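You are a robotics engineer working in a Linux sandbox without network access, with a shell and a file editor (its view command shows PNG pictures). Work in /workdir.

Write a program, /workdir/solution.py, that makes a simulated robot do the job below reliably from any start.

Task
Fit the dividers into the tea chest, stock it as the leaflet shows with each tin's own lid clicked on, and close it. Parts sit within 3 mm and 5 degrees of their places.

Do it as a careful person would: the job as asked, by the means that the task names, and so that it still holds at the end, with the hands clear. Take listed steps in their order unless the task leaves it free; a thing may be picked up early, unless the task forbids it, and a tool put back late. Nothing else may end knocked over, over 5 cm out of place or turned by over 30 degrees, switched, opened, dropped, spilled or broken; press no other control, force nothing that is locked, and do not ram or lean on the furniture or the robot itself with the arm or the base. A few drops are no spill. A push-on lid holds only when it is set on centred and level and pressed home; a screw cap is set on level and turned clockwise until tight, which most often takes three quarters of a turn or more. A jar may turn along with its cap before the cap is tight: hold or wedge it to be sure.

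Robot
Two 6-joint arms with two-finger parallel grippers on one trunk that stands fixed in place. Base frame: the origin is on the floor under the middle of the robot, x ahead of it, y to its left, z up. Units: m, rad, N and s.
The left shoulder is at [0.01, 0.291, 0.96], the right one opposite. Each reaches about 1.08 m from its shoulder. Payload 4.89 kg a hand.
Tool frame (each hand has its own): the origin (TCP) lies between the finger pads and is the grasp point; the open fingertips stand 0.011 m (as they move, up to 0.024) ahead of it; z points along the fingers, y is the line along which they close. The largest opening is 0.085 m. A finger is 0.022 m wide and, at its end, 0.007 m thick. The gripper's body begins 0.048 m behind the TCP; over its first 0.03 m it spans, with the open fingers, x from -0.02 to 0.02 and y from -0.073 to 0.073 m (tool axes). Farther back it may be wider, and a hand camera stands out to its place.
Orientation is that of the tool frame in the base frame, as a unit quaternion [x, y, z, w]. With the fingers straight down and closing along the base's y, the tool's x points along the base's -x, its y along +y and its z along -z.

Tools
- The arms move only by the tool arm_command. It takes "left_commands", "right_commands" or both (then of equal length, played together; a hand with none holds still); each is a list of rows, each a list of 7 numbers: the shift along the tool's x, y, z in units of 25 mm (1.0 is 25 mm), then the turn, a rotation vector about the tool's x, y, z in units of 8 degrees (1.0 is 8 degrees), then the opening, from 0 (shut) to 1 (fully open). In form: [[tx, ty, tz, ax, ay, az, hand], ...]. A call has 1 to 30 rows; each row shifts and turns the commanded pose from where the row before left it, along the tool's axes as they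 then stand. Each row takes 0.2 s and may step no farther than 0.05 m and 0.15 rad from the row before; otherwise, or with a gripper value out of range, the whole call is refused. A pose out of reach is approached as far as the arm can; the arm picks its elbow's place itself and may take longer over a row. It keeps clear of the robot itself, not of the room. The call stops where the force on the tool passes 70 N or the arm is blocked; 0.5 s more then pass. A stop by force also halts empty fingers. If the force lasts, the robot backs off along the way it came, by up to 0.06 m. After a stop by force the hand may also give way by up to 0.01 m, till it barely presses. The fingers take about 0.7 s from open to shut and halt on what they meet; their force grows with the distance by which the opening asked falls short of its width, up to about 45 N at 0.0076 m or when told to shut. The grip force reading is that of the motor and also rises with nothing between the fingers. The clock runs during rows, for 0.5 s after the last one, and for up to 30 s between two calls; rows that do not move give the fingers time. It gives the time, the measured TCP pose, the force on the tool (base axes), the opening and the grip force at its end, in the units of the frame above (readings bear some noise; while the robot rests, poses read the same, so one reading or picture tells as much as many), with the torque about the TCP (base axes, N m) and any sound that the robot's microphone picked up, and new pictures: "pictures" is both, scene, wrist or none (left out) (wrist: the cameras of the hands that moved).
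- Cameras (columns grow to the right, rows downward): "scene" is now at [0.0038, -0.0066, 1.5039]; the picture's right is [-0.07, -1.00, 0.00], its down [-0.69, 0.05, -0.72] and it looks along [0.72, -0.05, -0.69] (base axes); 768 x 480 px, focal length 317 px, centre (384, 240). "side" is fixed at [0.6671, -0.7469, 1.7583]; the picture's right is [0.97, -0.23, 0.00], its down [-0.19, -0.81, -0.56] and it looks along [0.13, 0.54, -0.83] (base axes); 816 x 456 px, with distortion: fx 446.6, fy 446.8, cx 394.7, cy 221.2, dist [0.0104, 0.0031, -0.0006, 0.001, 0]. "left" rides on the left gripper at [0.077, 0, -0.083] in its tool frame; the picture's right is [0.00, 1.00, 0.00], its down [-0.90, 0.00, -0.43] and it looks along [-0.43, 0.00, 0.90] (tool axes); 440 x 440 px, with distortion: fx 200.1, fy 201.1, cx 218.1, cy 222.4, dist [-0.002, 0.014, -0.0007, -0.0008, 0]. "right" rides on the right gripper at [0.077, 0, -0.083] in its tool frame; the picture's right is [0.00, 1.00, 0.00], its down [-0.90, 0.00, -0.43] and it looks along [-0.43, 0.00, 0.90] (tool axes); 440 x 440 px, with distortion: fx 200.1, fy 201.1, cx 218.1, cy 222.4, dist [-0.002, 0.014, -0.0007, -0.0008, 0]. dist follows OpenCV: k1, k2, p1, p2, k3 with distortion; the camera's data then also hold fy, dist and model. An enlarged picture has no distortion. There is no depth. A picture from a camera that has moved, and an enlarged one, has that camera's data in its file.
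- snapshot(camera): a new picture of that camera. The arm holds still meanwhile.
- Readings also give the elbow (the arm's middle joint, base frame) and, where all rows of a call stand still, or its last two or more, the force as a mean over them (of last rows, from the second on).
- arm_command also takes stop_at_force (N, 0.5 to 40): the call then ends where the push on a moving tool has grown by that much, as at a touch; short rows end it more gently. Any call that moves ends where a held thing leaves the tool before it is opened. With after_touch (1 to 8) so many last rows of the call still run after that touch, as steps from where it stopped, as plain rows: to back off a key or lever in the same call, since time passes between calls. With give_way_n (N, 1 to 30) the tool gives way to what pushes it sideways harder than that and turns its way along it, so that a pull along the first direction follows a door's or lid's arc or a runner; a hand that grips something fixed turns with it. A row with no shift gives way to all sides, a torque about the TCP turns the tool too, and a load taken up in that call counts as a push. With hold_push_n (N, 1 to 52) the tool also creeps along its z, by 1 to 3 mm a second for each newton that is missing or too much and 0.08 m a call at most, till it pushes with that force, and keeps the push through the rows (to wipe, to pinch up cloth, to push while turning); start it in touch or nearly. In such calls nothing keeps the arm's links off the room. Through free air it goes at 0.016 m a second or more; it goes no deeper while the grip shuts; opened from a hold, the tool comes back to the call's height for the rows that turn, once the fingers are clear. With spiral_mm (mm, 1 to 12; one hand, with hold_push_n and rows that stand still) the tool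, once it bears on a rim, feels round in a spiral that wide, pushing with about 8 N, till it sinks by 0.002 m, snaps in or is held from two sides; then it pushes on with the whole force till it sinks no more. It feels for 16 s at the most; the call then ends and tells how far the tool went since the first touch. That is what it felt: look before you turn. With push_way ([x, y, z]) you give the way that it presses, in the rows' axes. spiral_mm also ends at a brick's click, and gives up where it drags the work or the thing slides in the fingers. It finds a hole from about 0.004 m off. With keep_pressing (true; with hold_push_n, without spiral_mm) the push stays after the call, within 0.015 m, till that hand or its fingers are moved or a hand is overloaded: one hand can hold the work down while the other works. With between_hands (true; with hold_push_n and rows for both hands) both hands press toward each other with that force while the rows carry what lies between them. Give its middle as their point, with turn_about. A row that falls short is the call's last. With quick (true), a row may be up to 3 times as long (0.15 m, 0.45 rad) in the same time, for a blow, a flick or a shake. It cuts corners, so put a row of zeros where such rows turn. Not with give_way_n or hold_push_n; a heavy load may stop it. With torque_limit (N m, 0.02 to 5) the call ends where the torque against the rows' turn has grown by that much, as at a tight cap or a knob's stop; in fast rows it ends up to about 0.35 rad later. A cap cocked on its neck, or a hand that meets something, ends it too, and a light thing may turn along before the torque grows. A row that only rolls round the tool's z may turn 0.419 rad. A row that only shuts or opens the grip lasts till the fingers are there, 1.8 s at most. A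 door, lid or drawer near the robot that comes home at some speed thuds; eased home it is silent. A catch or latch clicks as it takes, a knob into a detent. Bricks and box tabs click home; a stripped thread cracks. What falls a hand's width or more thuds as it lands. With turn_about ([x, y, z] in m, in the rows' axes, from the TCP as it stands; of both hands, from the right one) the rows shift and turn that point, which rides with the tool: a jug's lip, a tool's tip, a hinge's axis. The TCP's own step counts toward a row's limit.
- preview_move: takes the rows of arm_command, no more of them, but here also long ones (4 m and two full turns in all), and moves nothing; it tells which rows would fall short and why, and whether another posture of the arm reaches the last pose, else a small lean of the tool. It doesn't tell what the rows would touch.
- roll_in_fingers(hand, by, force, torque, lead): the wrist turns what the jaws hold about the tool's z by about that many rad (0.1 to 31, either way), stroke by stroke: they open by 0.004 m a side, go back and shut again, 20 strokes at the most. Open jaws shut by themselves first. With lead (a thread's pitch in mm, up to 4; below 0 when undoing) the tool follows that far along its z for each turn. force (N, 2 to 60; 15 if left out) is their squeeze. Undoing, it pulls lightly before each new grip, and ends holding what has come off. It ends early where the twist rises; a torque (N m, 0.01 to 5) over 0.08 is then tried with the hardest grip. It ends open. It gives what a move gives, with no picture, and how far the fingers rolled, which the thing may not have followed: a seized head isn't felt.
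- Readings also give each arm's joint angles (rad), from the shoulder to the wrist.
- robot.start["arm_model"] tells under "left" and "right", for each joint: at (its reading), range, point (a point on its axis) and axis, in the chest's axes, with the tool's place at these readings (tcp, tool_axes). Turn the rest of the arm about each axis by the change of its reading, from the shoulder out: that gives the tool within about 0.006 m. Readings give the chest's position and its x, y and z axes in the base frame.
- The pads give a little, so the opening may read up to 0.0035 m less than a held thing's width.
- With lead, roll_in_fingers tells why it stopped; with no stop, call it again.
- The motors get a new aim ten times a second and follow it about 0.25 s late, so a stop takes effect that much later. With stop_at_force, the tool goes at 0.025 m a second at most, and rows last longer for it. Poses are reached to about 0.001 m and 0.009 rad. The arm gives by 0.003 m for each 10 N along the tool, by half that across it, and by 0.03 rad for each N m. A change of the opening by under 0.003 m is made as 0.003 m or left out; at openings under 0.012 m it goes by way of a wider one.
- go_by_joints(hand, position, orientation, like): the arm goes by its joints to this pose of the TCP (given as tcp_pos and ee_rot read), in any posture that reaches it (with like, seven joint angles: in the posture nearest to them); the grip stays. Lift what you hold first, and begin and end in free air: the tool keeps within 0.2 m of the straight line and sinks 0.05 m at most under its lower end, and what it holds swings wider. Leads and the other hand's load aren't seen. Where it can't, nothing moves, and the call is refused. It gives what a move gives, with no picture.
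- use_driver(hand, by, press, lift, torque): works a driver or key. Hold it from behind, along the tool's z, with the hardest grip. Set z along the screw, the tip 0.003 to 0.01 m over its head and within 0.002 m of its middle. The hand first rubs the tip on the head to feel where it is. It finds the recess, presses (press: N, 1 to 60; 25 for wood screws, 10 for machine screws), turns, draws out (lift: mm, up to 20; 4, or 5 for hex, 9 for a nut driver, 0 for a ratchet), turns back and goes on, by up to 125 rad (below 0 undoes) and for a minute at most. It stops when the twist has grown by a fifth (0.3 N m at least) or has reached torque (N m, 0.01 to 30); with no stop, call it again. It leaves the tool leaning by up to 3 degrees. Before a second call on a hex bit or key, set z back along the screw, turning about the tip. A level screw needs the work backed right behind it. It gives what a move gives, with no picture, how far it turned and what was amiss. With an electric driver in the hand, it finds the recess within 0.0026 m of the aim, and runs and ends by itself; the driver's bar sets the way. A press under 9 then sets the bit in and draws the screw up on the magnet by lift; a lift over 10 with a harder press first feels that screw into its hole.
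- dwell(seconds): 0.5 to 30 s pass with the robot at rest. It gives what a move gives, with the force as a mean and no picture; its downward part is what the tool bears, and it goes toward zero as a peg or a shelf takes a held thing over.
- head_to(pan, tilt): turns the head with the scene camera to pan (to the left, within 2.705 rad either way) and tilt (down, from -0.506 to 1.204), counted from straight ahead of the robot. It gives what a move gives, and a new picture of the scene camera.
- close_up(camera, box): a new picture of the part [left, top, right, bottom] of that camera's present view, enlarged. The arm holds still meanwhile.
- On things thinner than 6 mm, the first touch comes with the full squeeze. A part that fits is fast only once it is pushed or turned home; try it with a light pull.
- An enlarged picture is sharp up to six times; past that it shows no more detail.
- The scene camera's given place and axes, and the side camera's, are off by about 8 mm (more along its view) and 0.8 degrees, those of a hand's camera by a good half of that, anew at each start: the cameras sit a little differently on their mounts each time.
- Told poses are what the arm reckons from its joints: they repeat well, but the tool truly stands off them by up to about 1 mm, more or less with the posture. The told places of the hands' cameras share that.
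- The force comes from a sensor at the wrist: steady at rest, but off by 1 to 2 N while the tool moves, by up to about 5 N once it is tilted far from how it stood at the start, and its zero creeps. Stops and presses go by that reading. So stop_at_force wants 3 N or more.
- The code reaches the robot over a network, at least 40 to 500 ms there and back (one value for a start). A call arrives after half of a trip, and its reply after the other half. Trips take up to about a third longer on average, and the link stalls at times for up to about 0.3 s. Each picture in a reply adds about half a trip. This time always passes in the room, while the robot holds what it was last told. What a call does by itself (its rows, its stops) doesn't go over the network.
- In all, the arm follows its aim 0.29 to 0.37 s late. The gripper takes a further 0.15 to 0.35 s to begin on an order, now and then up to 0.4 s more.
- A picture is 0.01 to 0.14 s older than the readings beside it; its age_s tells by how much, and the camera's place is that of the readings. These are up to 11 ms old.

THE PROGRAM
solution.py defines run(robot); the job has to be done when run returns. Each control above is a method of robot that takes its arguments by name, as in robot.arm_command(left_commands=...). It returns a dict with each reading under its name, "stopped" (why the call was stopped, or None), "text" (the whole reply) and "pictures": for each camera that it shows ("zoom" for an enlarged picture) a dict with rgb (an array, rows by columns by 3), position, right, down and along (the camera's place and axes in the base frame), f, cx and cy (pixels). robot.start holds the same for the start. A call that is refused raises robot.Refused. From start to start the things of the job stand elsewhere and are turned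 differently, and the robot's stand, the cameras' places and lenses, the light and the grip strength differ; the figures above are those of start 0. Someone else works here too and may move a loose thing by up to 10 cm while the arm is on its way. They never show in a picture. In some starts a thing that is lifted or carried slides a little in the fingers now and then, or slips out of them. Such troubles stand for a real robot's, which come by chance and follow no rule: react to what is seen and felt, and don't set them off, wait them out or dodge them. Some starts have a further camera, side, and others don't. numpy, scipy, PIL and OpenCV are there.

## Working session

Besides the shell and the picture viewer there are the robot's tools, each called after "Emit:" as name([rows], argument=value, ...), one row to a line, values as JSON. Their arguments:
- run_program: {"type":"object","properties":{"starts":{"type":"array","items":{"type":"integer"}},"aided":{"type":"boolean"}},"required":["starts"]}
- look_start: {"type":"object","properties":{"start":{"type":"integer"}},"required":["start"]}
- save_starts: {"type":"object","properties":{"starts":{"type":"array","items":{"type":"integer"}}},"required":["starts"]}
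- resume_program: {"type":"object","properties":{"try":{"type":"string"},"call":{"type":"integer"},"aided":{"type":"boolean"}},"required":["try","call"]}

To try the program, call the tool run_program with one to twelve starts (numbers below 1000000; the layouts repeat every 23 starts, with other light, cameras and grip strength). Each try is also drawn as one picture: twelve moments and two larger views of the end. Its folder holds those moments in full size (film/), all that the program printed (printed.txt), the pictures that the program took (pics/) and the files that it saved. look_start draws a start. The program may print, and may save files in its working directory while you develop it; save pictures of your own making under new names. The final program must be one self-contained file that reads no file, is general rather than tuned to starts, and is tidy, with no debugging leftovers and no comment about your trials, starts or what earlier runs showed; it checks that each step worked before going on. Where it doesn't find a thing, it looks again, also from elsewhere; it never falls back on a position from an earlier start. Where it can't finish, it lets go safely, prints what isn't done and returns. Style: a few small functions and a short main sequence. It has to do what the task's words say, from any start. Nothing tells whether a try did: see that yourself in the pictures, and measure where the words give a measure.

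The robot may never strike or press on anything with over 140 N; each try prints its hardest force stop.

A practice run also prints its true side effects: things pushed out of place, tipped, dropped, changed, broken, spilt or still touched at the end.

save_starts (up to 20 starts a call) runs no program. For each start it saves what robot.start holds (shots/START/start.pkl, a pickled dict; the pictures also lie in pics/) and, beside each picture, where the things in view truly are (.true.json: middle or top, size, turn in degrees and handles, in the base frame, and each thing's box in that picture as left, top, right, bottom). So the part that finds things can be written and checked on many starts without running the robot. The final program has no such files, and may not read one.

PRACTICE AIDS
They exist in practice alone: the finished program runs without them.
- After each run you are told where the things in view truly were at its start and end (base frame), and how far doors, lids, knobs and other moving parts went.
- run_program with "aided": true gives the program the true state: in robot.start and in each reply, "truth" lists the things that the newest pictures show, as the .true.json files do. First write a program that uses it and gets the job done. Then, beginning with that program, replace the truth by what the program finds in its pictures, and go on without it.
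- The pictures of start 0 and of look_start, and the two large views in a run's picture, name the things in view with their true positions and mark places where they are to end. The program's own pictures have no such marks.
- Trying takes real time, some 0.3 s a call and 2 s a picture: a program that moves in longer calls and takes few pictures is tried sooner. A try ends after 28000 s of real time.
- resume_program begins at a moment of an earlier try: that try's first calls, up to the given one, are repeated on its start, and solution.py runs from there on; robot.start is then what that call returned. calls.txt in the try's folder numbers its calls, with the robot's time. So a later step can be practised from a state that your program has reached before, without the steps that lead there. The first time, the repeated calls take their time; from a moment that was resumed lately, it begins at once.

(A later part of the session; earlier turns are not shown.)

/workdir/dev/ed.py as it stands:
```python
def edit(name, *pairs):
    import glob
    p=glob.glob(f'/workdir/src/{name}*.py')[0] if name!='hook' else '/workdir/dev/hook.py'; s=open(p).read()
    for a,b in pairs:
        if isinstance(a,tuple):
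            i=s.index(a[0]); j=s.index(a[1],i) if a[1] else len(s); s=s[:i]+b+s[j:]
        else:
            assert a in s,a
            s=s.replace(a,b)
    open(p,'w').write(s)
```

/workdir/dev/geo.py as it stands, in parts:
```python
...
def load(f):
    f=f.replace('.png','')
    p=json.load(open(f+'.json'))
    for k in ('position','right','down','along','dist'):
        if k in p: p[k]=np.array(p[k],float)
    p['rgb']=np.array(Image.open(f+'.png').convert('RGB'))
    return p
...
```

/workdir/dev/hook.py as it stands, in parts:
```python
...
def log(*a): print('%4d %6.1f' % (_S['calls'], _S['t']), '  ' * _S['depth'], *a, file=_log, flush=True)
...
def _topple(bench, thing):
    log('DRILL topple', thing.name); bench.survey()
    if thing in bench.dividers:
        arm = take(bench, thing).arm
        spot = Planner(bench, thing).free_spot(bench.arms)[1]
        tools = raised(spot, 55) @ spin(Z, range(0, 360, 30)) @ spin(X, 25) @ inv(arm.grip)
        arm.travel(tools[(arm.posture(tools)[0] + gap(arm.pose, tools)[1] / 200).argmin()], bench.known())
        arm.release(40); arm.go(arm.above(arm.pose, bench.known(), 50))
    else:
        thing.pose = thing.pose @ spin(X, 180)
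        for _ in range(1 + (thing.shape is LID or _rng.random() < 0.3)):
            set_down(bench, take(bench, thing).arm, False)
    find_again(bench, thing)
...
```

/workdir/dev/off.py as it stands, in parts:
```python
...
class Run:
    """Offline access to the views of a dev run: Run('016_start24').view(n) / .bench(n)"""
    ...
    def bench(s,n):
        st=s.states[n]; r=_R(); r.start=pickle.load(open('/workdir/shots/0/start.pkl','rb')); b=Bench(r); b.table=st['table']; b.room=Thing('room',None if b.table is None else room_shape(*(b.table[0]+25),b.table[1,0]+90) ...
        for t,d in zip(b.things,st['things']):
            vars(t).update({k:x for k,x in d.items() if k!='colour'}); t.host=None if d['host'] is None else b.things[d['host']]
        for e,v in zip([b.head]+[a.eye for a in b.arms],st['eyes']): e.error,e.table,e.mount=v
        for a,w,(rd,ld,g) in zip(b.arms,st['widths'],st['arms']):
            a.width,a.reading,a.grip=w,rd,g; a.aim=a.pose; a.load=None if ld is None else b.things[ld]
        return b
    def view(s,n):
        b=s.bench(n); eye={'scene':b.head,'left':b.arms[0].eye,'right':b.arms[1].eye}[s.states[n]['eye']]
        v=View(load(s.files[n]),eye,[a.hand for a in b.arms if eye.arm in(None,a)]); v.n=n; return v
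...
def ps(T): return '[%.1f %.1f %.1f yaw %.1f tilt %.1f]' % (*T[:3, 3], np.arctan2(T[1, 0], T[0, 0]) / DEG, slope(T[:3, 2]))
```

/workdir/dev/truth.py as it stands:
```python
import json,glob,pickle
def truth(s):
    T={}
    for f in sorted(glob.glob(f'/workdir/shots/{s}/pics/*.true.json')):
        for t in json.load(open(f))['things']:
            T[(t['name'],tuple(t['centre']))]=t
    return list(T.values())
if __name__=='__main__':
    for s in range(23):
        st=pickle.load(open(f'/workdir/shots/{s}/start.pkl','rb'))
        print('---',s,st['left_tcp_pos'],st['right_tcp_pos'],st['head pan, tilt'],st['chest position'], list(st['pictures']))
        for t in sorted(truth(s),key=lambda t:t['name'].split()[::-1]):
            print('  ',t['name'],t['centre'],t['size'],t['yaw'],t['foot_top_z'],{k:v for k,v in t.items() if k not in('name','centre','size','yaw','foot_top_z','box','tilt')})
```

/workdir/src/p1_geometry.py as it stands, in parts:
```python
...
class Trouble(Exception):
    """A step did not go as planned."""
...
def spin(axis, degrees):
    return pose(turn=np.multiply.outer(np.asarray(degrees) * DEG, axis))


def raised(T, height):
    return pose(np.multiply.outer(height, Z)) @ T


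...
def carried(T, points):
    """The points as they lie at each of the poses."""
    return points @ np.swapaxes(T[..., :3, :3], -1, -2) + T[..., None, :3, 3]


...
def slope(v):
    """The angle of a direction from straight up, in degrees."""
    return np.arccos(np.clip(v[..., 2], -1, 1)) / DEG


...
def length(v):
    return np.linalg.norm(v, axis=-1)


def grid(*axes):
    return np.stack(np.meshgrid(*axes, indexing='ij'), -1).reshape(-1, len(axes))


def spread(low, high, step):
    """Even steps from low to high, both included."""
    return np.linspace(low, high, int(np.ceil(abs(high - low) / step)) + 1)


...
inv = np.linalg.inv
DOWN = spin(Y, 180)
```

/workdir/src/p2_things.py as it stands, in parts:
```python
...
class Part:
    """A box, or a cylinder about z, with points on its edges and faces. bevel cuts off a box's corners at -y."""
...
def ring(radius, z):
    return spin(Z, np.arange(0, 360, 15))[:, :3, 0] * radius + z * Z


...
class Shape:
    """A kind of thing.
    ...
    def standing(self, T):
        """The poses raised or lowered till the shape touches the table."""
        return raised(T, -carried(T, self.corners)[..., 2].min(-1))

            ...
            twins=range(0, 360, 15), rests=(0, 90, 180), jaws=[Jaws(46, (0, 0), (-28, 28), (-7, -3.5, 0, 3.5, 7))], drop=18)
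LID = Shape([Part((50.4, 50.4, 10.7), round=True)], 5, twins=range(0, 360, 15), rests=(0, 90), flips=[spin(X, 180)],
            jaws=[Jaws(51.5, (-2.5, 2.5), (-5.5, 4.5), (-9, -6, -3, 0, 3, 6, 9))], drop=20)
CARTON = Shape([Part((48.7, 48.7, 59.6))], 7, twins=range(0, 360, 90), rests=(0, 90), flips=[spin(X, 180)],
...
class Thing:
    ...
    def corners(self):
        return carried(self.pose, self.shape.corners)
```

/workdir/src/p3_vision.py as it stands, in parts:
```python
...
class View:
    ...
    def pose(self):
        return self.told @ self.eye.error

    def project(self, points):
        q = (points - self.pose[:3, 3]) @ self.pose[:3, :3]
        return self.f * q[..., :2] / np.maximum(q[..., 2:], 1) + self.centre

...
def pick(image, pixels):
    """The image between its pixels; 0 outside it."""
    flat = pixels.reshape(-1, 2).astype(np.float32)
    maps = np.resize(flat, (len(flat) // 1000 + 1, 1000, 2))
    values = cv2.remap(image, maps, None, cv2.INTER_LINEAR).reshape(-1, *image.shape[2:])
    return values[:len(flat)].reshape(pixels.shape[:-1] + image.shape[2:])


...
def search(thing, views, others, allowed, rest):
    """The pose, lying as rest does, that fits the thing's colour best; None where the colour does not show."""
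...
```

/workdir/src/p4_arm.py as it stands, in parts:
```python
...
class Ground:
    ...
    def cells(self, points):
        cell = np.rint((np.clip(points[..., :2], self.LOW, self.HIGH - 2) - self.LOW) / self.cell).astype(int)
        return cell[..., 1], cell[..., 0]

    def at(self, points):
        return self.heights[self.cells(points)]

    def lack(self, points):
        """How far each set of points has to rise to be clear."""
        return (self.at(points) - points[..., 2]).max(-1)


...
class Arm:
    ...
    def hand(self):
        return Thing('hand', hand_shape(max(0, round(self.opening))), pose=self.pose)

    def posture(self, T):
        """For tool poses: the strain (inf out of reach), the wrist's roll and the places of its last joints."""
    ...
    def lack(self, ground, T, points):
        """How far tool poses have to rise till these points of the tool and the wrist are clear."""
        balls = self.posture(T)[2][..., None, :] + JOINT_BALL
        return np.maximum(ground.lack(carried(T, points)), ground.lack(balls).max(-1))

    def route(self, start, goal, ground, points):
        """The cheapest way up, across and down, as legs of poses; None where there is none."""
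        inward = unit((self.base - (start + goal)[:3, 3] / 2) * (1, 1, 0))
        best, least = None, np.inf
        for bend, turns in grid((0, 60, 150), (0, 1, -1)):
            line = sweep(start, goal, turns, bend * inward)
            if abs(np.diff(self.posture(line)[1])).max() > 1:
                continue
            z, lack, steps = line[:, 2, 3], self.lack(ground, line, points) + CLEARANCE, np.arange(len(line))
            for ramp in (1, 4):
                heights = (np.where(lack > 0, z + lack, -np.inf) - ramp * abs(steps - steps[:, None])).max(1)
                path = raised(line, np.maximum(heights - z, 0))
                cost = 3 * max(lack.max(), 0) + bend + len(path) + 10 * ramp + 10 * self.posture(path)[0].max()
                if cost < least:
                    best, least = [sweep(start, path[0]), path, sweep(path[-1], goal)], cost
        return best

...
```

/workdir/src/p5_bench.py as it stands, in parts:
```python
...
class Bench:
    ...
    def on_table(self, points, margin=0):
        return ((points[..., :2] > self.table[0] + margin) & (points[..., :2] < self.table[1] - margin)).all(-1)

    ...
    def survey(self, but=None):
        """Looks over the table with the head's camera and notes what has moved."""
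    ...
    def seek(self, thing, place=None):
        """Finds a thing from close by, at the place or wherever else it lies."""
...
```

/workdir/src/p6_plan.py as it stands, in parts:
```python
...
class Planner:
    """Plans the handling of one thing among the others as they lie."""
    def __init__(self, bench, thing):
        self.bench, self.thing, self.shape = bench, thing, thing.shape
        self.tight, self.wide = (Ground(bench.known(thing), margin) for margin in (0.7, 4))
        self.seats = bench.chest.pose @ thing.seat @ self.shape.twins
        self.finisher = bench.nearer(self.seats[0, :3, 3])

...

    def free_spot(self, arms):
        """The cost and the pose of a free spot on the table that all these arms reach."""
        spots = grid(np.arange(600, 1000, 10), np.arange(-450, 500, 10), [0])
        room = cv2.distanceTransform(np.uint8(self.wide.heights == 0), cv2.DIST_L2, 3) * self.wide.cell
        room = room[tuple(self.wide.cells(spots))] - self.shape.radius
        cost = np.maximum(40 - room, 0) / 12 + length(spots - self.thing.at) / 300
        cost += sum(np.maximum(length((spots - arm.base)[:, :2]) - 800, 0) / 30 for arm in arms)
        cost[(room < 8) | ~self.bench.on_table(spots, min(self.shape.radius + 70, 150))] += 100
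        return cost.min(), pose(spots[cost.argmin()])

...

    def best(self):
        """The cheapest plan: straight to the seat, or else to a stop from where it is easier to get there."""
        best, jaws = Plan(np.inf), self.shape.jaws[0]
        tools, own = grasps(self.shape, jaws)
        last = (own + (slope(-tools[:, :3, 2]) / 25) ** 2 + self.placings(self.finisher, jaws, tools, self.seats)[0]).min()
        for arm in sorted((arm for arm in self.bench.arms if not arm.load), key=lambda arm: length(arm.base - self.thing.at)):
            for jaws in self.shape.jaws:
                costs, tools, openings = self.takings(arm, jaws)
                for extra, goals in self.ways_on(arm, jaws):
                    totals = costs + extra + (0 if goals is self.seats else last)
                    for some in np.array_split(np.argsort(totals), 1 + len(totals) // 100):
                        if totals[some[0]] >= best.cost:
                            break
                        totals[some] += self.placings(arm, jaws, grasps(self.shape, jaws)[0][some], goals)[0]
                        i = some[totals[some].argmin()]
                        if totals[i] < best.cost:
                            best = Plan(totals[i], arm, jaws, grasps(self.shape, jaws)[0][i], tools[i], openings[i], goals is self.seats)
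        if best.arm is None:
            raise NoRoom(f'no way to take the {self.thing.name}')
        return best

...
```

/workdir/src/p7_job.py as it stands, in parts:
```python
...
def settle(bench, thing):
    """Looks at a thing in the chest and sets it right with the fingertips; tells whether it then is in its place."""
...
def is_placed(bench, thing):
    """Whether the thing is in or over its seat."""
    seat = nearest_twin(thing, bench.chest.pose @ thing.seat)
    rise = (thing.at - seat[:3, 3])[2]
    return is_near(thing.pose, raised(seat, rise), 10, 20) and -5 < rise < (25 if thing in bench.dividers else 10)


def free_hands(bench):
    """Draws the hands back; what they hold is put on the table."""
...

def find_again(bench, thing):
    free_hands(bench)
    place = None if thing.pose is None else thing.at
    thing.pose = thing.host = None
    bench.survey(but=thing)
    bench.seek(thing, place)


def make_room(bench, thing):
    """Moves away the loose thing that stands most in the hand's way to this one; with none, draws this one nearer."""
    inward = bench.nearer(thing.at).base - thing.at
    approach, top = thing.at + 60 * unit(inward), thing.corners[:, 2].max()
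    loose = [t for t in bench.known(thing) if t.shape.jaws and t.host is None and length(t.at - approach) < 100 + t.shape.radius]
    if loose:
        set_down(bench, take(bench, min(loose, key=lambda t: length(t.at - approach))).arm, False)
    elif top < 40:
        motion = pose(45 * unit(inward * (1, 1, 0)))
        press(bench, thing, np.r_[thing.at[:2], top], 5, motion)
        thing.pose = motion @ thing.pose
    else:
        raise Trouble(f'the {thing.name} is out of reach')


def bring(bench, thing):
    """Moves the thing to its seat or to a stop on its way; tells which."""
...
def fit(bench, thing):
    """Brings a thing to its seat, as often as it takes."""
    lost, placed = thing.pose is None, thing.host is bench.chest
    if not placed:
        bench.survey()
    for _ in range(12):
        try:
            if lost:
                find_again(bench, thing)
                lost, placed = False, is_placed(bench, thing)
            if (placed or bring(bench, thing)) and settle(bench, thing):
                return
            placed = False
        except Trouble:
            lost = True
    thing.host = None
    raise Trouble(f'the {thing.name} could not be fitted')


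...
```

```bash
cd /workdir && W=190 dev/lg 019_start50 120 175 'survey|best|onward|hover|feel' | grep -vE 'fill -' | head -60; cat dev/vw.py
```

```text
120 take green tin lid[820.0 -220.0 25.2 y-102.5 t90.0]
123 see [47] green tin lid [826.1 -223.3 25.2 y-91.8 t90.0] moved 6.9 10.6 fill 0.20 edges 0.19 TRUE [ 839. -246. 5.] y67.0 t180
125 see [48, 49] green tin lid [826.2 -225.1 25.2 y-101.2 t90.0] moved 8.0 1.3 fill 0.11 edges 0.23 TRUE [ 839. -246. 5.] y67.0 t180
125 see [48, 49] green tin lid [838.9 -245.5 5.3 y-42.1] moved 1.7 21.2 fill 0.61 edges 0.50 TRUE [ 839. -246. 5.] y67.0 t180
125 see [48, 49] green tin lid [838.9 -245.5 5.3 y-43.3] moved 1.7 20.0 fill 0.60 edges 0.50 TRUE [ 839. -246. 5.] y67.0 t180
125 see [48, 49] green tin lid [838.9 -245.5 5.4 y137.5] moved 1.7 21.0 fill 0.61 edges 0.51 TRUE [ 839. -246. 5.] y67.0 t180
125 see [48, 49] green tin lid [838.9 -245.5 5.4 y137.1] moved 1.7 20.7 fill 0.61 edges 0.51 TRUE [ 839. -246. 5.] y67.0 t180
128 see [50] green tin lid [838.1 -245.6 5.4 y-57.5] moved 0.8 0.4 fill 0.90 edges 0.79 TRUE [ 839. -246. 5.] y67.0 t180
131 take -> opening 51.1 force 30.2 grip [-9.5 0.0 19.2 y180.0 t175.0]
131 set_down green tin lid
133 see [51] green tin lid [820.6 -219.8 20.6 y-29.8 t0.2] moved 0.1 0.1 fill 0.93 edges 0.83 TRUE [ 821. -220. 21.] y66.0 t180
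133 grip change [-0.7 0.3 0.1] turn -0.1 slid 0.8
135 STOP r8 touch [0.7, 0.3, -0.1] [0.9, 0.0, 0.8]
137 find_again green tin lid cpu 114 pics 53
137 free_hands 
141 seek green tin lid(array([ 820. , -220. , 5.3]),)
147 see [53, 54, 55] green tin lid [819.4 -218.9 5.8 y108.2 t0.8] moved 0.7 2.1 fill 0.95 edges 0.68 TRUE [ 821. -220. 5.] y66.0 t180
147 see [53, 54, 55] green tin lid [819.4 -218.9 5.8 y107.8 t0.7] moved 0.7 2.1 fill 0.95 edges 0.69 TRUE [ 821. -220. 5.] y66.0 t180
147 see [53, 54, 55] green tin lid [819.4 -218.9 5.8 y-114.9 t179.3] moved 0.4 1.6 fill 0.95 edges 0.68 TRUE [ 821. -220. 5.] y66.0 t180
147 see [53, 54, 55] green tin lid [819.4 -218.9 5.9 y-115.0 t179.2] moved 0.4 1.6 fill 0.95 edges 0.69 TRUE [ 821. -220. 5.] y66.0 t180
147 see [53, 54, 55] green tin lid [884.7 52.7 62.5 y-97.3] moved 0.0 0.0 fill 0.00 edges 0.00 TRUE [ 821. -220. 5.] y66.0 t180
147 see [53, 54, 55] green tin lid [884.7 52.7 62.5 y-97.3] moved 0.0 0.0 fill 0.00 edges 0.00 TRUE [ 821. -220. 5.] y66.0 t180
147 see [53, 54, 55] green tin lid [870.4 -60.7 55.2 y-71.0 t7.3] moved 7.5 27.1 fill 0.26 edges 0.49 TRUE [ 821. -220. 5.] y66.0 t180
147 see [53, 54, 55] green tin lid [892.1 110.3 62.5 y-97.3] moved 0.0 0.0 fill 0.00 edges 0.00 TRUE [ 821. -220. 5.] y66.0 t180
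147 see [53, 54, 55] green tin lid [892.1 110.3 62.5 y-97.3] moved 0.0 0.0 fill 0.00 edges 0.00 TRUE [ 821. -220. 5.] y66.0 t180
147 see [53, 54, 55] green tin lid [819.4 -218.9 5.4 y-114.9 t180.0] moved 0.0 0.0 fill 0.95 edges 0.69 TRUE [ 821. -220. 5.] y66.0 t180
147 seek -> [819.4 -218.9 5.4 y-114.9 t180.0]TRUE [ 821. -220. 5.] y66.0 t180
147 DRILL OK
147 fit green tin lid cpu 125 pics 57
149 take green tin lid[819.4 -218.9 5.4 y-114.9 t180.0]
152 see [57] green tin lid [820.1 -218.9 5.4 y-115.1 t180.0] moved 0.7 0.2 fill 1.00 edges 0.82 TRUE [ 821. -220. 5.] y66.0 t180
155 take -> opening 50.4 force 26.6 grip [-8.1 0.0 17.0 y0.0 t45.0]
155 set_down green tin lid
158 see [58] green tin lid [818.9 -220.0 62.2 y-71.3 t91.0] moved 0.0 0.0 fill 0.70 edges 0.94 TRUE [ 821. -220. 62.] y-150.0 t90
158 grip change [-2.2 1.2 -0.7] turn 0.7 slid 2.8
160 STOP r16 the force on the tool changed by as much as was asked; the comm [0.6, 0.2, -0.3] [0.3, -0.4, 3.5]
162 seek green tin lid(array([ 820. , -220. , 25.2]),)
168 see [59, 60, 61] green tin lid [807.6 -194.4 5.6 y-80.5 t0.9] moved 0.9 1.7 fill 0.95 edges 0.68 TRUE [ 809. -195. 5.] y-118.0 t180
168 see [59, 60, 61] green tin lid [807.6 -194.4 5.6 y-81.5 t0.8] moved 0.8 2.0 fill 0.95 edges 0.68 TRUE [ 809. -195. 5.] y-118.0 t180
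168 see [59, 60, 61] green tin lid [807.6 -194.4 5.5 y9.1 t0.9] moved 1.0 1.4 fill 0.95 edges 0.70 TRUE [ 809. -195. 5.] y-118.0 t180
168 see [59, 60, 61] green tin lid [807.6 -194.4 5.5 y9.5 t0.9] moved 1.1 1.0 fill 0.95 edges 0.70 TRUE [ 809. -195. 5.] y-118.0 t180
168 see [59, 60, 61] green tin lid [884.7 52.7 62.5 y-97.3] moved 0.0 0.0 fill 0.00 edges 0.00 TRUE [ 809. -195. 5.] y-118.0 t180
168 see [59, 60, 61] green tin lid [884.7 52.7 62.5 y-97.3] moved 0.0 0.0 fill 0.00 edges 0.00 TRUE [ 809. -195. 5.] y-118.0 t180
168 see [59, 60, 61] green tin lid [892.1 110.3 62.5 y-97.3] moved 0.0 0.0 fill 0.00 edges 0.00 TRUE [ 809. -195. 5.] y-118.0 t180
168 see [59, 60, 61] green tin lid [892.1 110.3 62.5 y-97.3] moved 0.0 0.0 fill 0.00 edges 0.00 TRUE [ 809. -195. 5.] y-118.0 t180
168 see [59, 60, 61] green tin lid [807.6 -194.4 5.4 y-5.5] moved 0.1 14.6 fill 0.95 edges 0.70 TRUE [ 809. -195. 5.] y-118.0 t180
168 seek -> [807.6 -194.4 5.4 y-5.5]TRUE [ 809. -195. 5.] y-118.0 t180
168 take green tin lid[807.6 -194.4 5.4 y-5.5]
171 see [62] green tin lid [808.3 -193.9 5.4 y-5.8] moved 0.8 0.3 fill 0.87 edges 0.77 TRUE [ 809. -195. 5.] y-118.0 t180
174 take -> opening 51.1 force 27.0 grip [-8.6 0.0 17.6 y180.0 t180.0]
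174 set_down green tin lid
# vw.py RUN n n n ... : sheet of views with the believed poses drawn
exec(open('/workdir/dev/off.py').read())
r=Run(sys.argv[1]); ims=[]; plain='-p' in sys.argv
for n in [int(a) for a in sys.argv[2:] if a!='-p']:
    v=r.view(n); b=r.bench(n)
    im=draw(v,[] if plain else b.things,scale=1)
    if im.shape[1]>600: im=cv2.resize(im,(704,440))
    cv2.putText(im,'%d c%d'%(n,r.states[n]['call']),(5,15),0,0.5,(255,255,0)); ims.append(im)
rows=[[]]
for im in ims:
    if sum(i.shape[1] for i in rows[-1])+im.shape[1]>1600: rows.append([])
    rows[-1].append(im)
sheet([np.hstack(x) for x in rows],1)
```

```bash
cd /workdir && python3 dev/vw.py 019_start50 53 54 55 57 62 45 -p; grep -n "lid" runs/019_start50/log.txt | head -20 | cut -c1-170
```

```text
23:  47  135.4    grip change [-2.   1.6  1. ] turn 0.2 slid 2.9
26:  49  137.1    grip change [0.  0.2 0.2] turn -0.2 slid 0.3
65:  73  209.7      grip change [-1.6  1.6  2.5] turn -0.1 slid 3.4
102:  94  249.9      grip change [ 0.2 -0.2 -0.1] turn 0.1 slid 0.3
117: 106  276.2  DRILL topple green tin lid
120: 108  281.7  take green tin lid[687.1 66.7 5.3 yaw -70.3 tilt 180.0]
122: 111  297.8      see [45] green tin lid [686.9 68.2 5.3 yaw -77.7 tilt 180.0] moved 1.5 7.5 fill 0.67 edges 0.76 TRUE [688.  67.   5.] yaw 57.0 tilt 0
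126: 114  306.5  set_down green tin lid
128: 116  312.5      see [46] green tin lid [819.5 -219.1 60.7 yaw -61.4 tilt 89.0] moved 0.2 0.0 fill 0.39 edges 0.73 TRUE [ 820. -220.   59.] yaw 30.0 tilt 90
129: 116  312.5    grip change [ 0.5 -0.3  1. ] turn 0.9 slid 1.4
134: 120  320.9  take green tin lid[820.0 -220.0 25.2 yaw -102.5 tilt 90.0]
136: 123  329.3      see [47] green tin lid [826.1 -223.3 25.2 yaw -91.8 tilt 90.0] moved 6.9 10.6 fill 0.20 edges 0.19 TRUE [ 839. -246.    5.] yaw 67.0 tilt 180
137: 125  329.3      see [48, 49] green tin lid [826.2 -225.1 25.2 yaw -101.2 tilt 90.0] moved 8.0 1.3 fill 0.11 edges 0.23 TRUE [ 839. -246.    5.] yaw 67.0 tilt 180
138: 125  329.3      see [48, 49] green tin lid [838.9 -245.5 5.3 yaw -42.1 tilt 0.0] moved 1.7 21.2 fill 0.61 edges 0.50 TRUE [ 839. -246.    5.] yaw 67.0 tilt 180
139: 125  329.3      see [48, 49] green tin lid [838.9 -245.5 5.3 yaw -43.3 tilt 0.0] moved 1.7 20.0 fill 0.60 edges 0.50 TRUE [ 839. -246.    5.] yaw 67.0 tilt 180
140: 125  329.3      see [48, 49] green tin lid [838.9 -245.5 5.4 yaw 137.5 tilt 0.0] moved 1.7 21.0 fill 0.61 edges 0.51 TRUE [ 839. -246.    5.] yaw 67.0 tilt 180
141: 125  329.3      see [48, 49] green tin lid [838.9 -245.5 5.4 yaw 137.1 tilt 0.0] moved 1.7 20.7 fill 0.61 edges 0.51 TRUE [ 839. -246.    5.] yaw 67.0 tilt 180
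143: 128  337.5      see [50] green tin lid [838.1 -245.6 5.4 yaw -57.5 tilt 0.0] moved 0.8 0.4 fill 0.90 edges 0.79 TRUE [ 839. -246.    5.] yaw 67.0 tilt 180
147: 131  345.9  set_down green tin lid
149: 133  347.9      see [51] green tin lid [820.6 -219.8 20.6 yaw -29.8 tilt 0.2] moved 0.1 0.1 fill 0.93 edges 0.83 TRUE [ 821. -220.   21.] yaw 66.0 tilt 180
```

View /tmp/a.png

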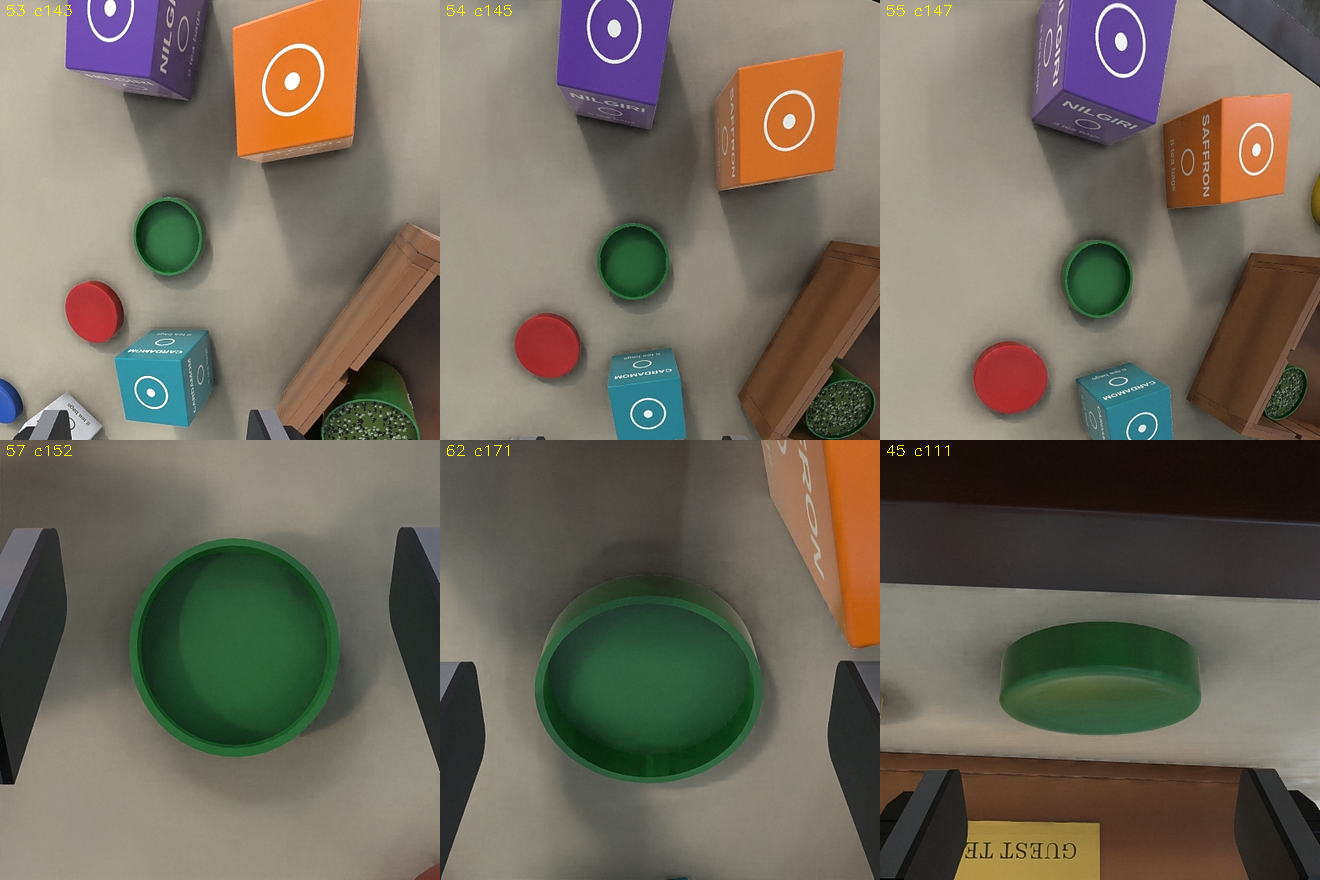

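```bash
cd /workdir && cat > dev/t_lid.py <<'EOF'
exec(open('/workdir/dev/off.py').read())
import re
rs=[0,8,14,18,20,21,22,23,24]
for d in sorted(glob.glob('/workdir/runs/019_start5[023]')+glob.glob('/workdir/runs/017_start[34][267]')):
    R=Run(d.split('/')[-1]); last=None
    for line in open(d+'/log.txt'):
        m=re.search(r'see \[([\d, ]+)\] (\w+) tin lid \[([-\d.]+) ([-\d.]+) ([-\d.]+) yaw \S+ tilt ([\d.]+)\].*fill (\S+) edges (\S+) ?(.*)',line)
        if not m or float(m[7])<.5 or float(m[8])<.55 or not (float(m[5])<7 or 60<float(m[5])<64 and ',' in m[1]) or m[1]==last or 5<float(m[6])<175: continue
        last=m[1]; at=np.array([float(m[i]) for i in(3,4,5)])
        for n in eval('['+m[1]+']'):
            v=R.view(n)
            if not v.eye.arm: continue
            pr=np.array([np.log(pick(v.tones,v.project(at+ring(r,5.3)))+8) for r in rs])
            print(d[-2:],n,m[2],'z%d'%at[2],m[9][-8:],(pr-pr[1]).mean((1,2))[2:],'vote %.2f'%np.clip(length(pr[5]-pr[1])/.22-1,-1,1).mean(),'%.2f'%np.clip(length(pr[5]-pr[-1])/.22-1,-1,1).mean())
EOF
python3 dev/t_lid.py | awk 'NR%2==0 || /180/' | head -90
```

```text
37 131 blue z62  [ 0.02  0.04  0.03  0.03  0.01 -0.02 -0.06] vote -0.63 -0.17
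37 135 blue z61  [ 0.01  0.03  0.01  0.01 -0.   -0.04 -0.08] vote -0.68 -0.16
37 141 green z5 0 tilt 0 [ 0.01  0.03  0.02 -0.02 -0.06 -0.08 -0.07] vote -0.66 0.44
37 149 green z63 0 tilt 0 [-0.    0.   -0.01 -0.01 -0.01 -0.02 -0.03] vote -0.76 -0.52
37 153 green z61 0 tilt 0 [ 0.    0.   -0.01 -0.01 -0.02 -0.03 -0.05] vote -0.71 -0.46
37 156 red z5 0 tilt 0 [ 0.01  0.02  0.01 -0.03 -0.07 -0.09 -0.09] vote -0.68 0.35
37 164 red z62 0 tilt 0 [ 0.01 -0.    0.    0.    0.   -0.    0.03] vote -0.74 -0.44
37 168 red z61 0 tilt 0 [-0.   -0.01 -0.01 -0.01 -0.01 -0.02  0.01] vote -0.79 -0.41
37 176 yellow z62  [ 0.01  0.01  0.01  0.01  0.   -0.01 -0.03] vote -0.70 -0.37
37 180 yellow z61  [ 0.01  0.01  0.01  0.01 -0.   -0.01 -0.03] vote -0.75 -0.34
37 226 blue z62  [-0.02 -0.04 -0.04 -0.03 -0.06 -0.21 -0.31] vote -0.68 -0.14
42 176 blue z5  [-0.01 -0.01 -0.02 -0.02 -0.02 -0.02 -0.02] vote -0.77 -0.62
42 184 blue z62  [ 0.02  0.04  0.02  0.03 -0.   -0.04 -0.07] vote -0.47 -0.14
42 190 blue z61  [ 0.03  0.04  0.03  0.03  0.01 -0.03 -0.07] vote -0.53 -0.18
42 198 green z62 0 tilt 0 [ 0.02  0.02  0.01  0.   -0.01 -0.02 -0.05] vote -0.78 -0.43
42 204 green z61 0 tilt 0 [ 0.01  0.01 -0.01 -0.01 -0.02 -0.04 -0.06] vote -0.82 -0.34
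42 208 red z5 0 tilt 0 [ 0.    0.    0.   -0.01 -0.02 -0.02 -0.03] vote -0.78 -0.39
42 210 red z5 0 tilt 0 [ 0.01  0.    0.   -0.02 -0.04 -0.05 -0.04] vote -0.70 0.08
42 219 red z4 0 tilt 0 [-0.02 -0.04 -0.03 -0.02 -0.01 -0.01  0.01] vote -0.76 -0.24
42 221 red z4 0 tilt 0 [-0.03 -0.04 -0.04 -0.03 -0.02 -0.01  0.  ] vote -0.68 -0.38
42 224 red z3 0 tilt 0 [-0.03 -0.05 -0.04 -0.03 -0.02 -0.02 -0.  ] vote -0.72 -0.39
42 243 red z3 0 tilt 0 [-0.02 -0.03 -0.03 -0.02 -0.02 -0.01  0.01] vote -0.76 -0.27
42 245 red z3 0 tilt 0 [-0.02 -0.04 -0.04 -0.03 -0.03 -0.02 -0.01] vote -0.68 -0.47
42 248 red z4 0 tilt 0 [-0.02 -0.04 -0.04 -0.03 -0.02 -0.01  0.01] vote -0.72 -0.38
42 251 red z5 0 tilt 0 [-0.01 -0.02 -0.01 -0.02 -0.04 -0.04 -0.01] vote -0.69 0.30
42 267 red z62 0 tilt 0 [ 0.02  0.03  0.03  0.03  0.01 -0.02 -0.03] vote -0.36 0.41
42 273 red z61 0 tilt 0 [ 0.01  0.03  0.03  0.03  0.   -0.02 -0.03] vote -0.38 0.35
42 279 red z60 0 tilt 0 [ 0.02  0.03  0.02  0.03  0.   -0.02 -0.02] vote -0.39 0.46
42 283 yellow z5  [0.01 0.01 0.02 0.02 0.03 0.04 0.04] vote -0.44 -0.53
42 293 yellow z62  [ 0.   -0.   -0.01 -0.01 -0.01 -0.02 -0.03] vote -0.79 -0.51
42 299 yellow z60  [ 0.    0.   -0.01 -0.   -0.01 -0.02 -0.03] vote -0.79 -0.54
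42 353 blue z61  [-0.   -0.01  0.    0.01  0.   -0.03 -0.08] vote -0.53 0.06
46 134 blue z62  [ 0.01  0.01  0.01  0.01 -0.01 -0.04 -0.07] vote -0.50 0.21
46 140 blue z61  [ 0.01  0.    0.01  0.01 -0.02 -0.04 -0.07] vote -0.50 0.19
46 146 blue z61  [ 0.01  0.    0.01  0.01 -0.01 -0.05 -0.08] vote -0.42 0.17
46 150 green z5 0 tilt 0 [-0.   -0.01 -0.01 -0.01 -0.01 -0.02 -0.02] vote -0.87 -0.72
46 158 green z62 0 tilt 0 [-0.   -0.02 -0.01 -0.01 -0.01 -0.01 -0.03] vote -0.80 -0.59
46 164 green z61 0 tilt 0 [-0.01 -0.01 -0.01 -0.01 -0.01 -0.02 -0.03] vote -0.79 -0.58
46 174 red z62 0 tilt 0 [ 0.03  0.03  0.04  0.03  0.   -0.01 -0.03] vote -0.43 0.16
46 180 red z61 0 tilt 0 [ 0.04  0.03  0.04  0.03  0.01 -0.   -0.03] vote -0.31 0.21
46 184 yellow z5  [0.01 0.03 0.04 0.03 0.03 0.02 0.02] vote -0.60 -0.25
46 194 yellow z62  [ 0.02  0.03  0.03  0.02  0.02  0.   -0.01] vote -0.54 -0.14
46 200 yellow z61  [ 0.01  0.02  0.01  0.02  0.   -0.02 -0.03] vote -0.57 -0.09
46 246 blue z61  [-0.03 -0.03 -0.01 -0.   -0.01 -0.04 -0.11] vote -0.41 0.36
50 45 green z5 0 tilt 0 [0.02 0.06 0.07 0.04 0.01 0.01 0.01] vote -0.42 0.28
50 50 green z5 tilt 180 [-0.1  -0.36 -0.44 -0.46 -0.48 -0.42  0.15] vote 0.67 0.90
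50 53 green z5 tilt 180 [-0.1  -0.32 -0.5  -0.58 -0.62 -0.33  0.06] vote 0.98 1.00
50 54 green z5 tilt 180 [-0.07 -0.28 -0.42 -0.47 -0.51 -0.31  0.08] vote 1.00 1.00
50 55 green z5 tilt 180 [-0.08 -0.31 -0.5  -0.58 -0.62 -0.36  0.05] vote 0.98 1.00
50 57 green z5 tilt 180 [-0.11 -0.28 -0.37 -0.42 -0.5  -0.41  0.01] vote 1.00 0.98
50 59 green z5 tilt 180 [-0.09 -0.32 -0.46 -0.55 -0.63 -0.37  0.05] vote 1.00 1.00
50 60 green z5 tilt 180 [-0.07 -0.27 -0.4  -0.46 -0.53 -0.32  0.05] vote 1.00 1.00
50 61 green z5 tilt 180 [-0.1  -0.32 -0.53 -0.6  -0.63 -0.37 -0.01] vote 0.95 0.99
50 62 green z5 tilt 180 [-0.14 -0.39 -0.46 -0.47 -0.47 -0.45  0.01] vote 0.92 0.72
52 47 green z5 0 tilt 0 [0.03 0.05 0.05 0.04 0.04 0.04 0.04] vote -0.60 -0.15
52 54 green z5 tilt 180 [-0.13 -0.36 -0.44 -0.48 -0.49 -0.49  0.02] vote 0.99 1.00
52 55 green z5 tilt 180 [-0.09 -0.31 -0.4  -0.45 -0.47 -0.47  0.1 ] vote 1.00 1.00
52 62 green z5 tilt 180 [-0.12 -0.33 -0.44 -0.48 -0.49 -0.51  0.02] vote 1.00 1.00
53 51 yellow z5  [0.02 0.04 0.04 0.04 0.02 0.   0.  ] vote -0.54 -0.21
53 59 yellow z5  [-0.1  -0.34 -0.5  -0.56 -0.56 -0.26  0.09] vote 0.95 1.00
53 61 yellow z5  [-0.09 -0.32 -0.51 -0.59 -0.62 -0.31  0.06] vote 0.99 1.00
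53 166 yellow z5  [0.27 0.37 0.36 0.36 0.35 0.34 0.35] vote 0.66 0.01
53 168 yellow z5  [-0.01 -0.08 -0.09 -0.1  -0.14 -0.21 -0.24] vote 0.85 0.16
```

```bash
cd /workdir && grep -n -B8 -A3 "no way for" runs/019_start49/log.txt | grep -v " see " | cut -c1-200 | head -70; tail -5 runs/019_start49/log.txt | cut -c1-200
```

```text
307- 575 1466.3    best -> left cost 4.6 tilt 0 open 20 final True
310- 578 1480.1    best -> left cost 4.5 tilt 0 open 20 final True
311- 580 1486.2    feel -> short 1.0 err [-0.1  1.  -0.3] 0.38 F [0.1, 0.7, 0.8] twist 0.12
312- 581 1488.4  take -> opening 4.0 force 19.2 grip [29.9 0.0 21.7 yaw 180.0 tilt 180.0]
313- 585 1502.2  find_again short divider 1 cpu 280 pics 246
314- 585 1502.2    free_hands 
315: 587 1505.7      free_hands TROUBLE no way for the left arm
316: 587 1505.7    find_again TROUBLE no way for the left arm
317: 587 1505.7  DRILL FAILED no way for the left arm
318- 587 1505.7  free_hands 
319: 589 1508.8    free_hands TROUBLE no way for the left arm
320- 589 1508.8  fit short divider 1 cpu 280 pics 246
321- 589 1508.8    survey 
322: 589 1508.8      survey TROUBLE no way for the left arm
323: 589 1508.8    fit TROUBLE no way for the left arm
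324: 589 1508.8  DRILL FAILED no way for the left arm
325- 589 1508.8  free_hands 
326: 591 1512.1    free_hands TROUBLE no way for the left arm
327- 591 1512.1  free_hands 
328: 593 1515.1    free_hands TROUBLE no way for the left arm
329- 593 1515.1  Traceback (most recent call last):
330-  File "solution.py", line 1798, in run
331-    drill(robot)
--
338-             ~^^^^^^^^^
339-  File "solution.py", line 1562, in free_hands
340-    bench.park()
341-    ~~~~~~~~~~^^
342-  File "solution.py", line 992, in park
343-    arm.travel(arm.home, self.known())
344-    ~~~~~~~~~~^^^^^^^^^^^^^^^^^^^^^^^^
345-  File "solution.py", line 919, in travel
346:    raise NoRoom(f'no way for the {self.side} arm')
347:<run_path>.NoRoom: no way for the left arm
348-
349- 593 1515.1  END cpu 280 pics 246
  File "solution.py", line 919, in travel
    raise NoRoom(f'no way for the {self.side} arm')
<run_path>.NoRoom: no way for the left arm

 593 1515.1  END cpu 280 pics 246
```

```bash
cd /workdir && for r in 48 47 49; do echo == $r; grep -hE "hover ->|feel ->" runs/019_start$r/log.txt | awk '{print}' | cut -c1-150 | head -40; done
```

```text
== 48
  68  183.9    feel -> short 1.2 err [-0.2 -0.2 -1.2] 0.18 F [0.2, 0.1, 0.5] twist -0.03
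  89  242.4      feel -> short 0.5 err [ 0.1 -0.5 -0.3] 0.29 F [0.1, -0.3, 0.2] twist -0.04
  94  252.2      hover -> F [0.4, 0.1, -0.6] twist 0.04
  95  255.1      feel -> short 0.7 err [ 0.4  0.1 -0.6] 0.29 F [-0.1, -0.3, -0.1] twist 0.04
  96  260.2      feel -> short 2.7 err [ 0.7 -0.3  2.6] 0.29 F [-0.5, -1.9, 5.5] twist 0.13
 115  297.7    feel -> short 1.3 err [1.  0.4 0.7] 0.39 F [0.0, -0.2, 0.1] twist -0.03
 138  353.1      feel -> short 0.5 err [-0.1  0.3  0.3] 0.17 F [0.2, 0.0, 0.5] twist 0.03
 156  390.2      feel -> short 0.7 err [-0.4 -0.4 -0.5] 0.12 F [0.0, -0.3, 0.2] twist 0.04
 176  440.8      feel -> short 0.5 err [ 0.1  0.2 -0.5] 0.18 F [0.6, 0.1, -0.4] twist -0.03
 185  463.4        feel -> short 1.2 err [ 0.8 -0.8  0.4] 0.34 F [-2.2, 1.2, -1.4] twist 0.25
 193  484.4      hover -> F [-0.1, 0.8, -1.0] twist 0.06
 194  486.8      feel -> short 5.6 err [-0.1  0.5  5.6] 0.48 F [-0.6, 0.8, -0.8] twist 0.01
 210  517.8      feel -> short 0.8 err [ 0.2  0.2 -0.8] 0.12 F [-0.3, 0.2, -0.1] twist 0.01
 215  526.2      hover -> F [0.6, -0.1, -0.5] twist 0.05
 216  529.1      feel -> short 1.4 err [ 0.4  0.6 -1.2] 0.17 F [0.1, -0.4, -0.3] twist 0.01
 217  534.2      feel -> short 2.8 err [0.4 0.5 2.7] 0.13 F [-0.7, 0.7, 5.1] twist 0.10
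== 47
  40  111.9    feel -> short 0.6 err [-0.4  0.5 -0.1] 0.17 F [0.3, -0.4, 0.6] twist -0.05
  64  188.7      feel -> short 0.7 err [ 0.  -0.1  0.7] 0.33 F [0.0, -1.6, 0.8] twist -0.06
 639 1498.4    feel -> short 0.4 err [-0.2  0.1  0.3] 0.17 F [0.5, -0.6, 0.0] twist -0.08
 663 1572.0      feel -> short 0.6 err [ 0.4 -0.3  0.3] 0.26 F [0.7, -0.5, -1.1] twist 0.04
 671 1590.2        feel -> short 0.6 err [-0.2 -0.6 -0.1] 0.11 F [-3.0, -1.3, -2.9] twist -0.38
 681 1606.9      hover -> F [0.8, -0.3, -0.1] twist 0.10
 682 1609.9      feel -> short 0.7 err [-0.5 -0.3 -0.4] 0.38 F [0.2, -0.1, -0.1] twist 0.02
 683 1615.0      feel -> short 3.4 err [-0.3 -0.2  3.4] 0.38 F [0.2, -0.3, 4.5] twist 0.29
== 49
  40  115.8    feel -> short 0.7 err [-0.3  0.4  0.5] 0.30 F [-0.1, 0.1, 0.7] twist 0.01
 580 1486.2    feel -> short 1.0 err [-0.1  1.  -0.3] 0.38 F [0.1, 0.7, 0.8] twist 0.12
```

```bash
cd /workdir && cat > /tmp/t.py <<'EOF'
exec(open('/workdir/dev/off.py').read())
R=Run('019_start49'); R.states.append(pickle.load(open(R.dir+'/state_0589.pkl','rb'))); b=R.bench(-1)
a=b.arms[0]; print(ps(a.pose@DOWN), a.posture(a.pose)[:2], length(a.posture(a.pose)[2][2]-a.base), a.reading['left_joint angles'])
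EOF
python3 /tmp/t.py; sed -n 583,590p runs/019_start49/calls.txt | cut -c1-250
```

```text
[726.6 -130.1 160.5 yaw 119.9 tilt 24.3] (array(inf), np.float64(2.4847672840002355)) 817.032402530159 [0.436, 1.321, 0.0, 0.044, 1.117, 1.222, 2.485]
583 1498.2 s arm_command
584 1500.5 s arm_command
585 1502.2 s arm_command
586 1504.2 s arm_command
587 1505.7 s arm_command
588 1507.7 s arm_command
589 1508.8 s arm_command
590 1511.0 s arm_command
```

```bash
cd /workdir && python3 - <<'EOF'
exec(open('/workdir/dev/ed.py').read())
edit('p4',('''        """The cheapest way up, across and down, as legs of poses; None where there is none."""
''','''        """The cheapest way up, across and down, as legs of poses; None where there is none, unless it leads home."""
'''),('''                cost = 3 * max(lack.max(), 0) + bend + len(path) + 10 * ramp + 10 * self.posture(path)[0].max()
''','''                strain = np.minimum(self.posture(path)[0], 99 if goal is self.home else np.inf)
                cost = 3 * max(lack.max(), 0) + bend + len(path) + 10 * ramp + 10 * strain.max() + strain.sum() / 10
'''))
edit('p2',('''LID = Shape([Part((50.4, 50.4, 10.7), round=True)], 5, twins=range(0, 360, 15), rests=(0, 90), flips=[spin(X, 180)],
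''','''LID = Shape([Part((50.4, 50.4, 10.7), round=True)], 5, twins=range(0, 360, 15), rests=(0, 62), flips=[spin(X, 180)],
            marks=(ring(20, -5.3), ring(8, -5.3), -Z),
'''))
edit('p6',(('    def free_spot(self, arms):','    def best(self):'),'''    def free_spots(self, arms, rests):
        """Finds room within reach of all these arms for the thing lying in these ways; gives the cost and the best poses."""
        spots, half = grid(np.arange(600, 1000, 12), np.arange(-450, 500, 12), [0]), self.shape.parts[0].half
        spine = np.outer(spread(-1, 1, 0.25), (half[0] - half[1]) * X)
        points = spots[:, None, None] + carried(rests, spine)
        room = self.room[self.wide.cells(points)].min(-1) - length(self.shape.corners[:, None] - spine).min(1).max()
        cost = length(spots - self.thing.at) / 300 + sum(np.maximum(length((spots - arm.base)[:, :2]) - 800, 0) / 30 for arm in arms)
        cost = cost[:, None] + np.maximum(40 - room, 0) / 12 + 100 * (room < 8) + 200 * ~self.bench.on_table(points, 115).all(-1)
        return cost.min(), (pose(spots[cost.argmin(0)]) @ rests)[cost.min(0) < cost.min() + 2.5]

    def ways_on(self, arm, jaws):
        """Where the arm may bring the thing, best first, as costs and poses.

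        That is its seat; the table, upright, on its side or as it is; or, for a divider held flat, the other hand.
        """
        if jaws is not self.shape.jaws[0]:
            cost, spots = self.free_spots(self.bench.arms, spin(X, [-45 * arm.mirror[1]]))
            yield min(cost, 10) + 10, raised(spots, 170) @ self.shape.twins
            rests = []
        else:
            yield 0 if slope(self.thing.pose[:3, 2]) < 45 else np.inf, self.seats
            rests = list(zip(self.shape.rests, (4, 20)))
        twins = self.shape.twins[::max(1, len(self.shape.twins) // 4)]
        for rest, extra in rests + [(self.shape.standing(pose(-self.thing.at) @ self.thing.pose), 60)]:
            cost, spots = self.free_spots({arm, self.finisher}, spin(Z, range(0, 360, 15)) @ rest)
            yield cost + extra, (spots[:, None] @ twins).reshape(-1, 4, 4)

'''),('''        self.seats = bench''','''        self.room = cv2.distanceTransform(np.uint8(self.wide.heights == 0), cv2.DIST_L2, 3) * self.wide.cell
        self.seats = bench'''))
edit('p7',(('def find_again(bench, thing):','def make_room'),'''def find_again(bench, thing):
    """Draws the hands back and looks for the thing, first where it was last."""
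    place = None
    for last in (False, False, True):
        try:
            free_hands(bench)
            place = place if thing.pose is None else thing.at
            thing.pose = thing.host = None
            bench.survey(but=thing)
            return bench.seek(thing, place)
        except Trouble:
            if last:
                raise


'''),(('    for _ in range(12):\n        try:\n            if lost:','    thing.host = None\n    raise Trouble(f\'the {thing.name} could'),'''    for _ in range(12):
        if lost:
            find_again(bench, thing)
            lost, placed = False, is_placed(bench, thing)
        try:
            if placed or bring(bench, thing):
                if settle(bench, thing):
                    return
                bench.seek(thing, thing.at)
            placed = False
        except Trouble:
            lost = True
'''))
edit('hook',("spot = Planner(bench, thing).free_spot(bench.arms)[1]\n        tools = raised(spot, 55) @ spin(Z, range(0, 360, 30)) @ spin(X, 25) @ inv(arm.grip)",
"spot = Planner(bench, thing).free_spots(bench.arms, spin(Z, range(0, 360, 30)))[1]\n        tools = raised(spot, 55) @ spin(X, 25) @ inv(arm.grip)"))
EOF
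cat dev/t_plan.py
```

```text
exec(open('/workdir/dev/off.py').read())
import pickle
class R: pass
def mkbench(s):
    r=R(); r.start=pickle.load(open(f'/workdir/shots/{s}/start.pkl','rb')); b=Bench(r)
    b.table=np.array([(570,-600),(1180,700)]); b.room=Thing('room',room_shape(595,-575,1270),pose=pose())
    tr=true_things(s); sh=[x for x in tr if x.shape is SHORT]
    for t in b.things:
        m=[x for x in tr if x.name==t.name]
        if t.shape is SHORT: t.pose=sh.pop().pose
        elif m: t.pose=m[0].pose
    b.rack.pose=b.dividers[0].pose@pose((0,-51,-28))
    tins=list(b.tins.values()); lids=list(b.lids.values()); cs=list(b.cartons.values()); xs=(-87,-29,29,87)
    b.dividers[0].seat=pose(-7*Z)
    for d,x in zip(b.dividers[1:],(-58,0,58)): d.seat=pose((x,0,-7))@spin(Z,90)
    for t,l,c,x in zip(tins,lids,cs,xs): t.seat=pose((x*.993,28.4,-1)); l.seat=pose((x*.993,28.4,25.5)); c.seat=pose((x,-29,1))
    b.cover.seat=pose(50*Z)
    for a in b.arms: a.reading={**a.reading,a.side+'_tcp_pos':(a.home[:3,3]+TABLE_TOP)/1000,a.side+'_ee_rot':[0,1,0,0]}
    return b,b.dividers+[tins[i] for i in(0,3,1,2)]+[lids[i] for i in(0,3,1,2)]+[cs[i] for i in(1,2,0,3)]+[b.cover]
def play(b,t,loud=True,steps=3):
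    for k in range(steps):
        t0=time.time(); P=Planner(b,t)
        try: p=P.best()
        except Trouble as e: print('  ',e); return None
        a=p.arm; a.load,a.jaws,a.grip=t,p.jaws,inv(p.grasp)
        tool,d,direct=P.onward(a,p.final or p.jaws is not t.shape.jaws[0]); g=raised(tool,-d)@a.grip
        tip=(p.grasp@pose(fingertip(p.jaws.width)*Z))[:3,3]; a.width=p.jaws.width; a.reading={**a.reading,a.side+'_opening':p.jaws.width/1000}
        way=a.route(p.tool,a.above(tool,b.known()),a.ground(b.known()),a.outline()) is not None; a.load=None
        if loud or not way or not p.final: print('  %-22s %-5s cost %.1f open %d tilt %2.0f/%2.0f tip x%.0f z%.1f drop %.1f %s %.1fs %s'%(t.name,a.side,p.cost,p.opening-p.jaws.width,slope(-p.tool[:3,2]),slope(-tool[:3,2]),tip[0],tip[2],d,'' if p.final else ps(g),time.time()-t0,'' if way else 'NO ROUTE'))
        t.pose=g
        if p.final: return k
if 't_plan' in sys.argv[0]:
  for s in [int(a) for a in sys.argv[1:] if a!='-q']:
    b,order=mkbench(s); print('start',s)
    for t in order:
        if t.pose is not None: play(b,t,'-q' not in sys.argv)
        t.pose=b.chest.pose@t.seat
```

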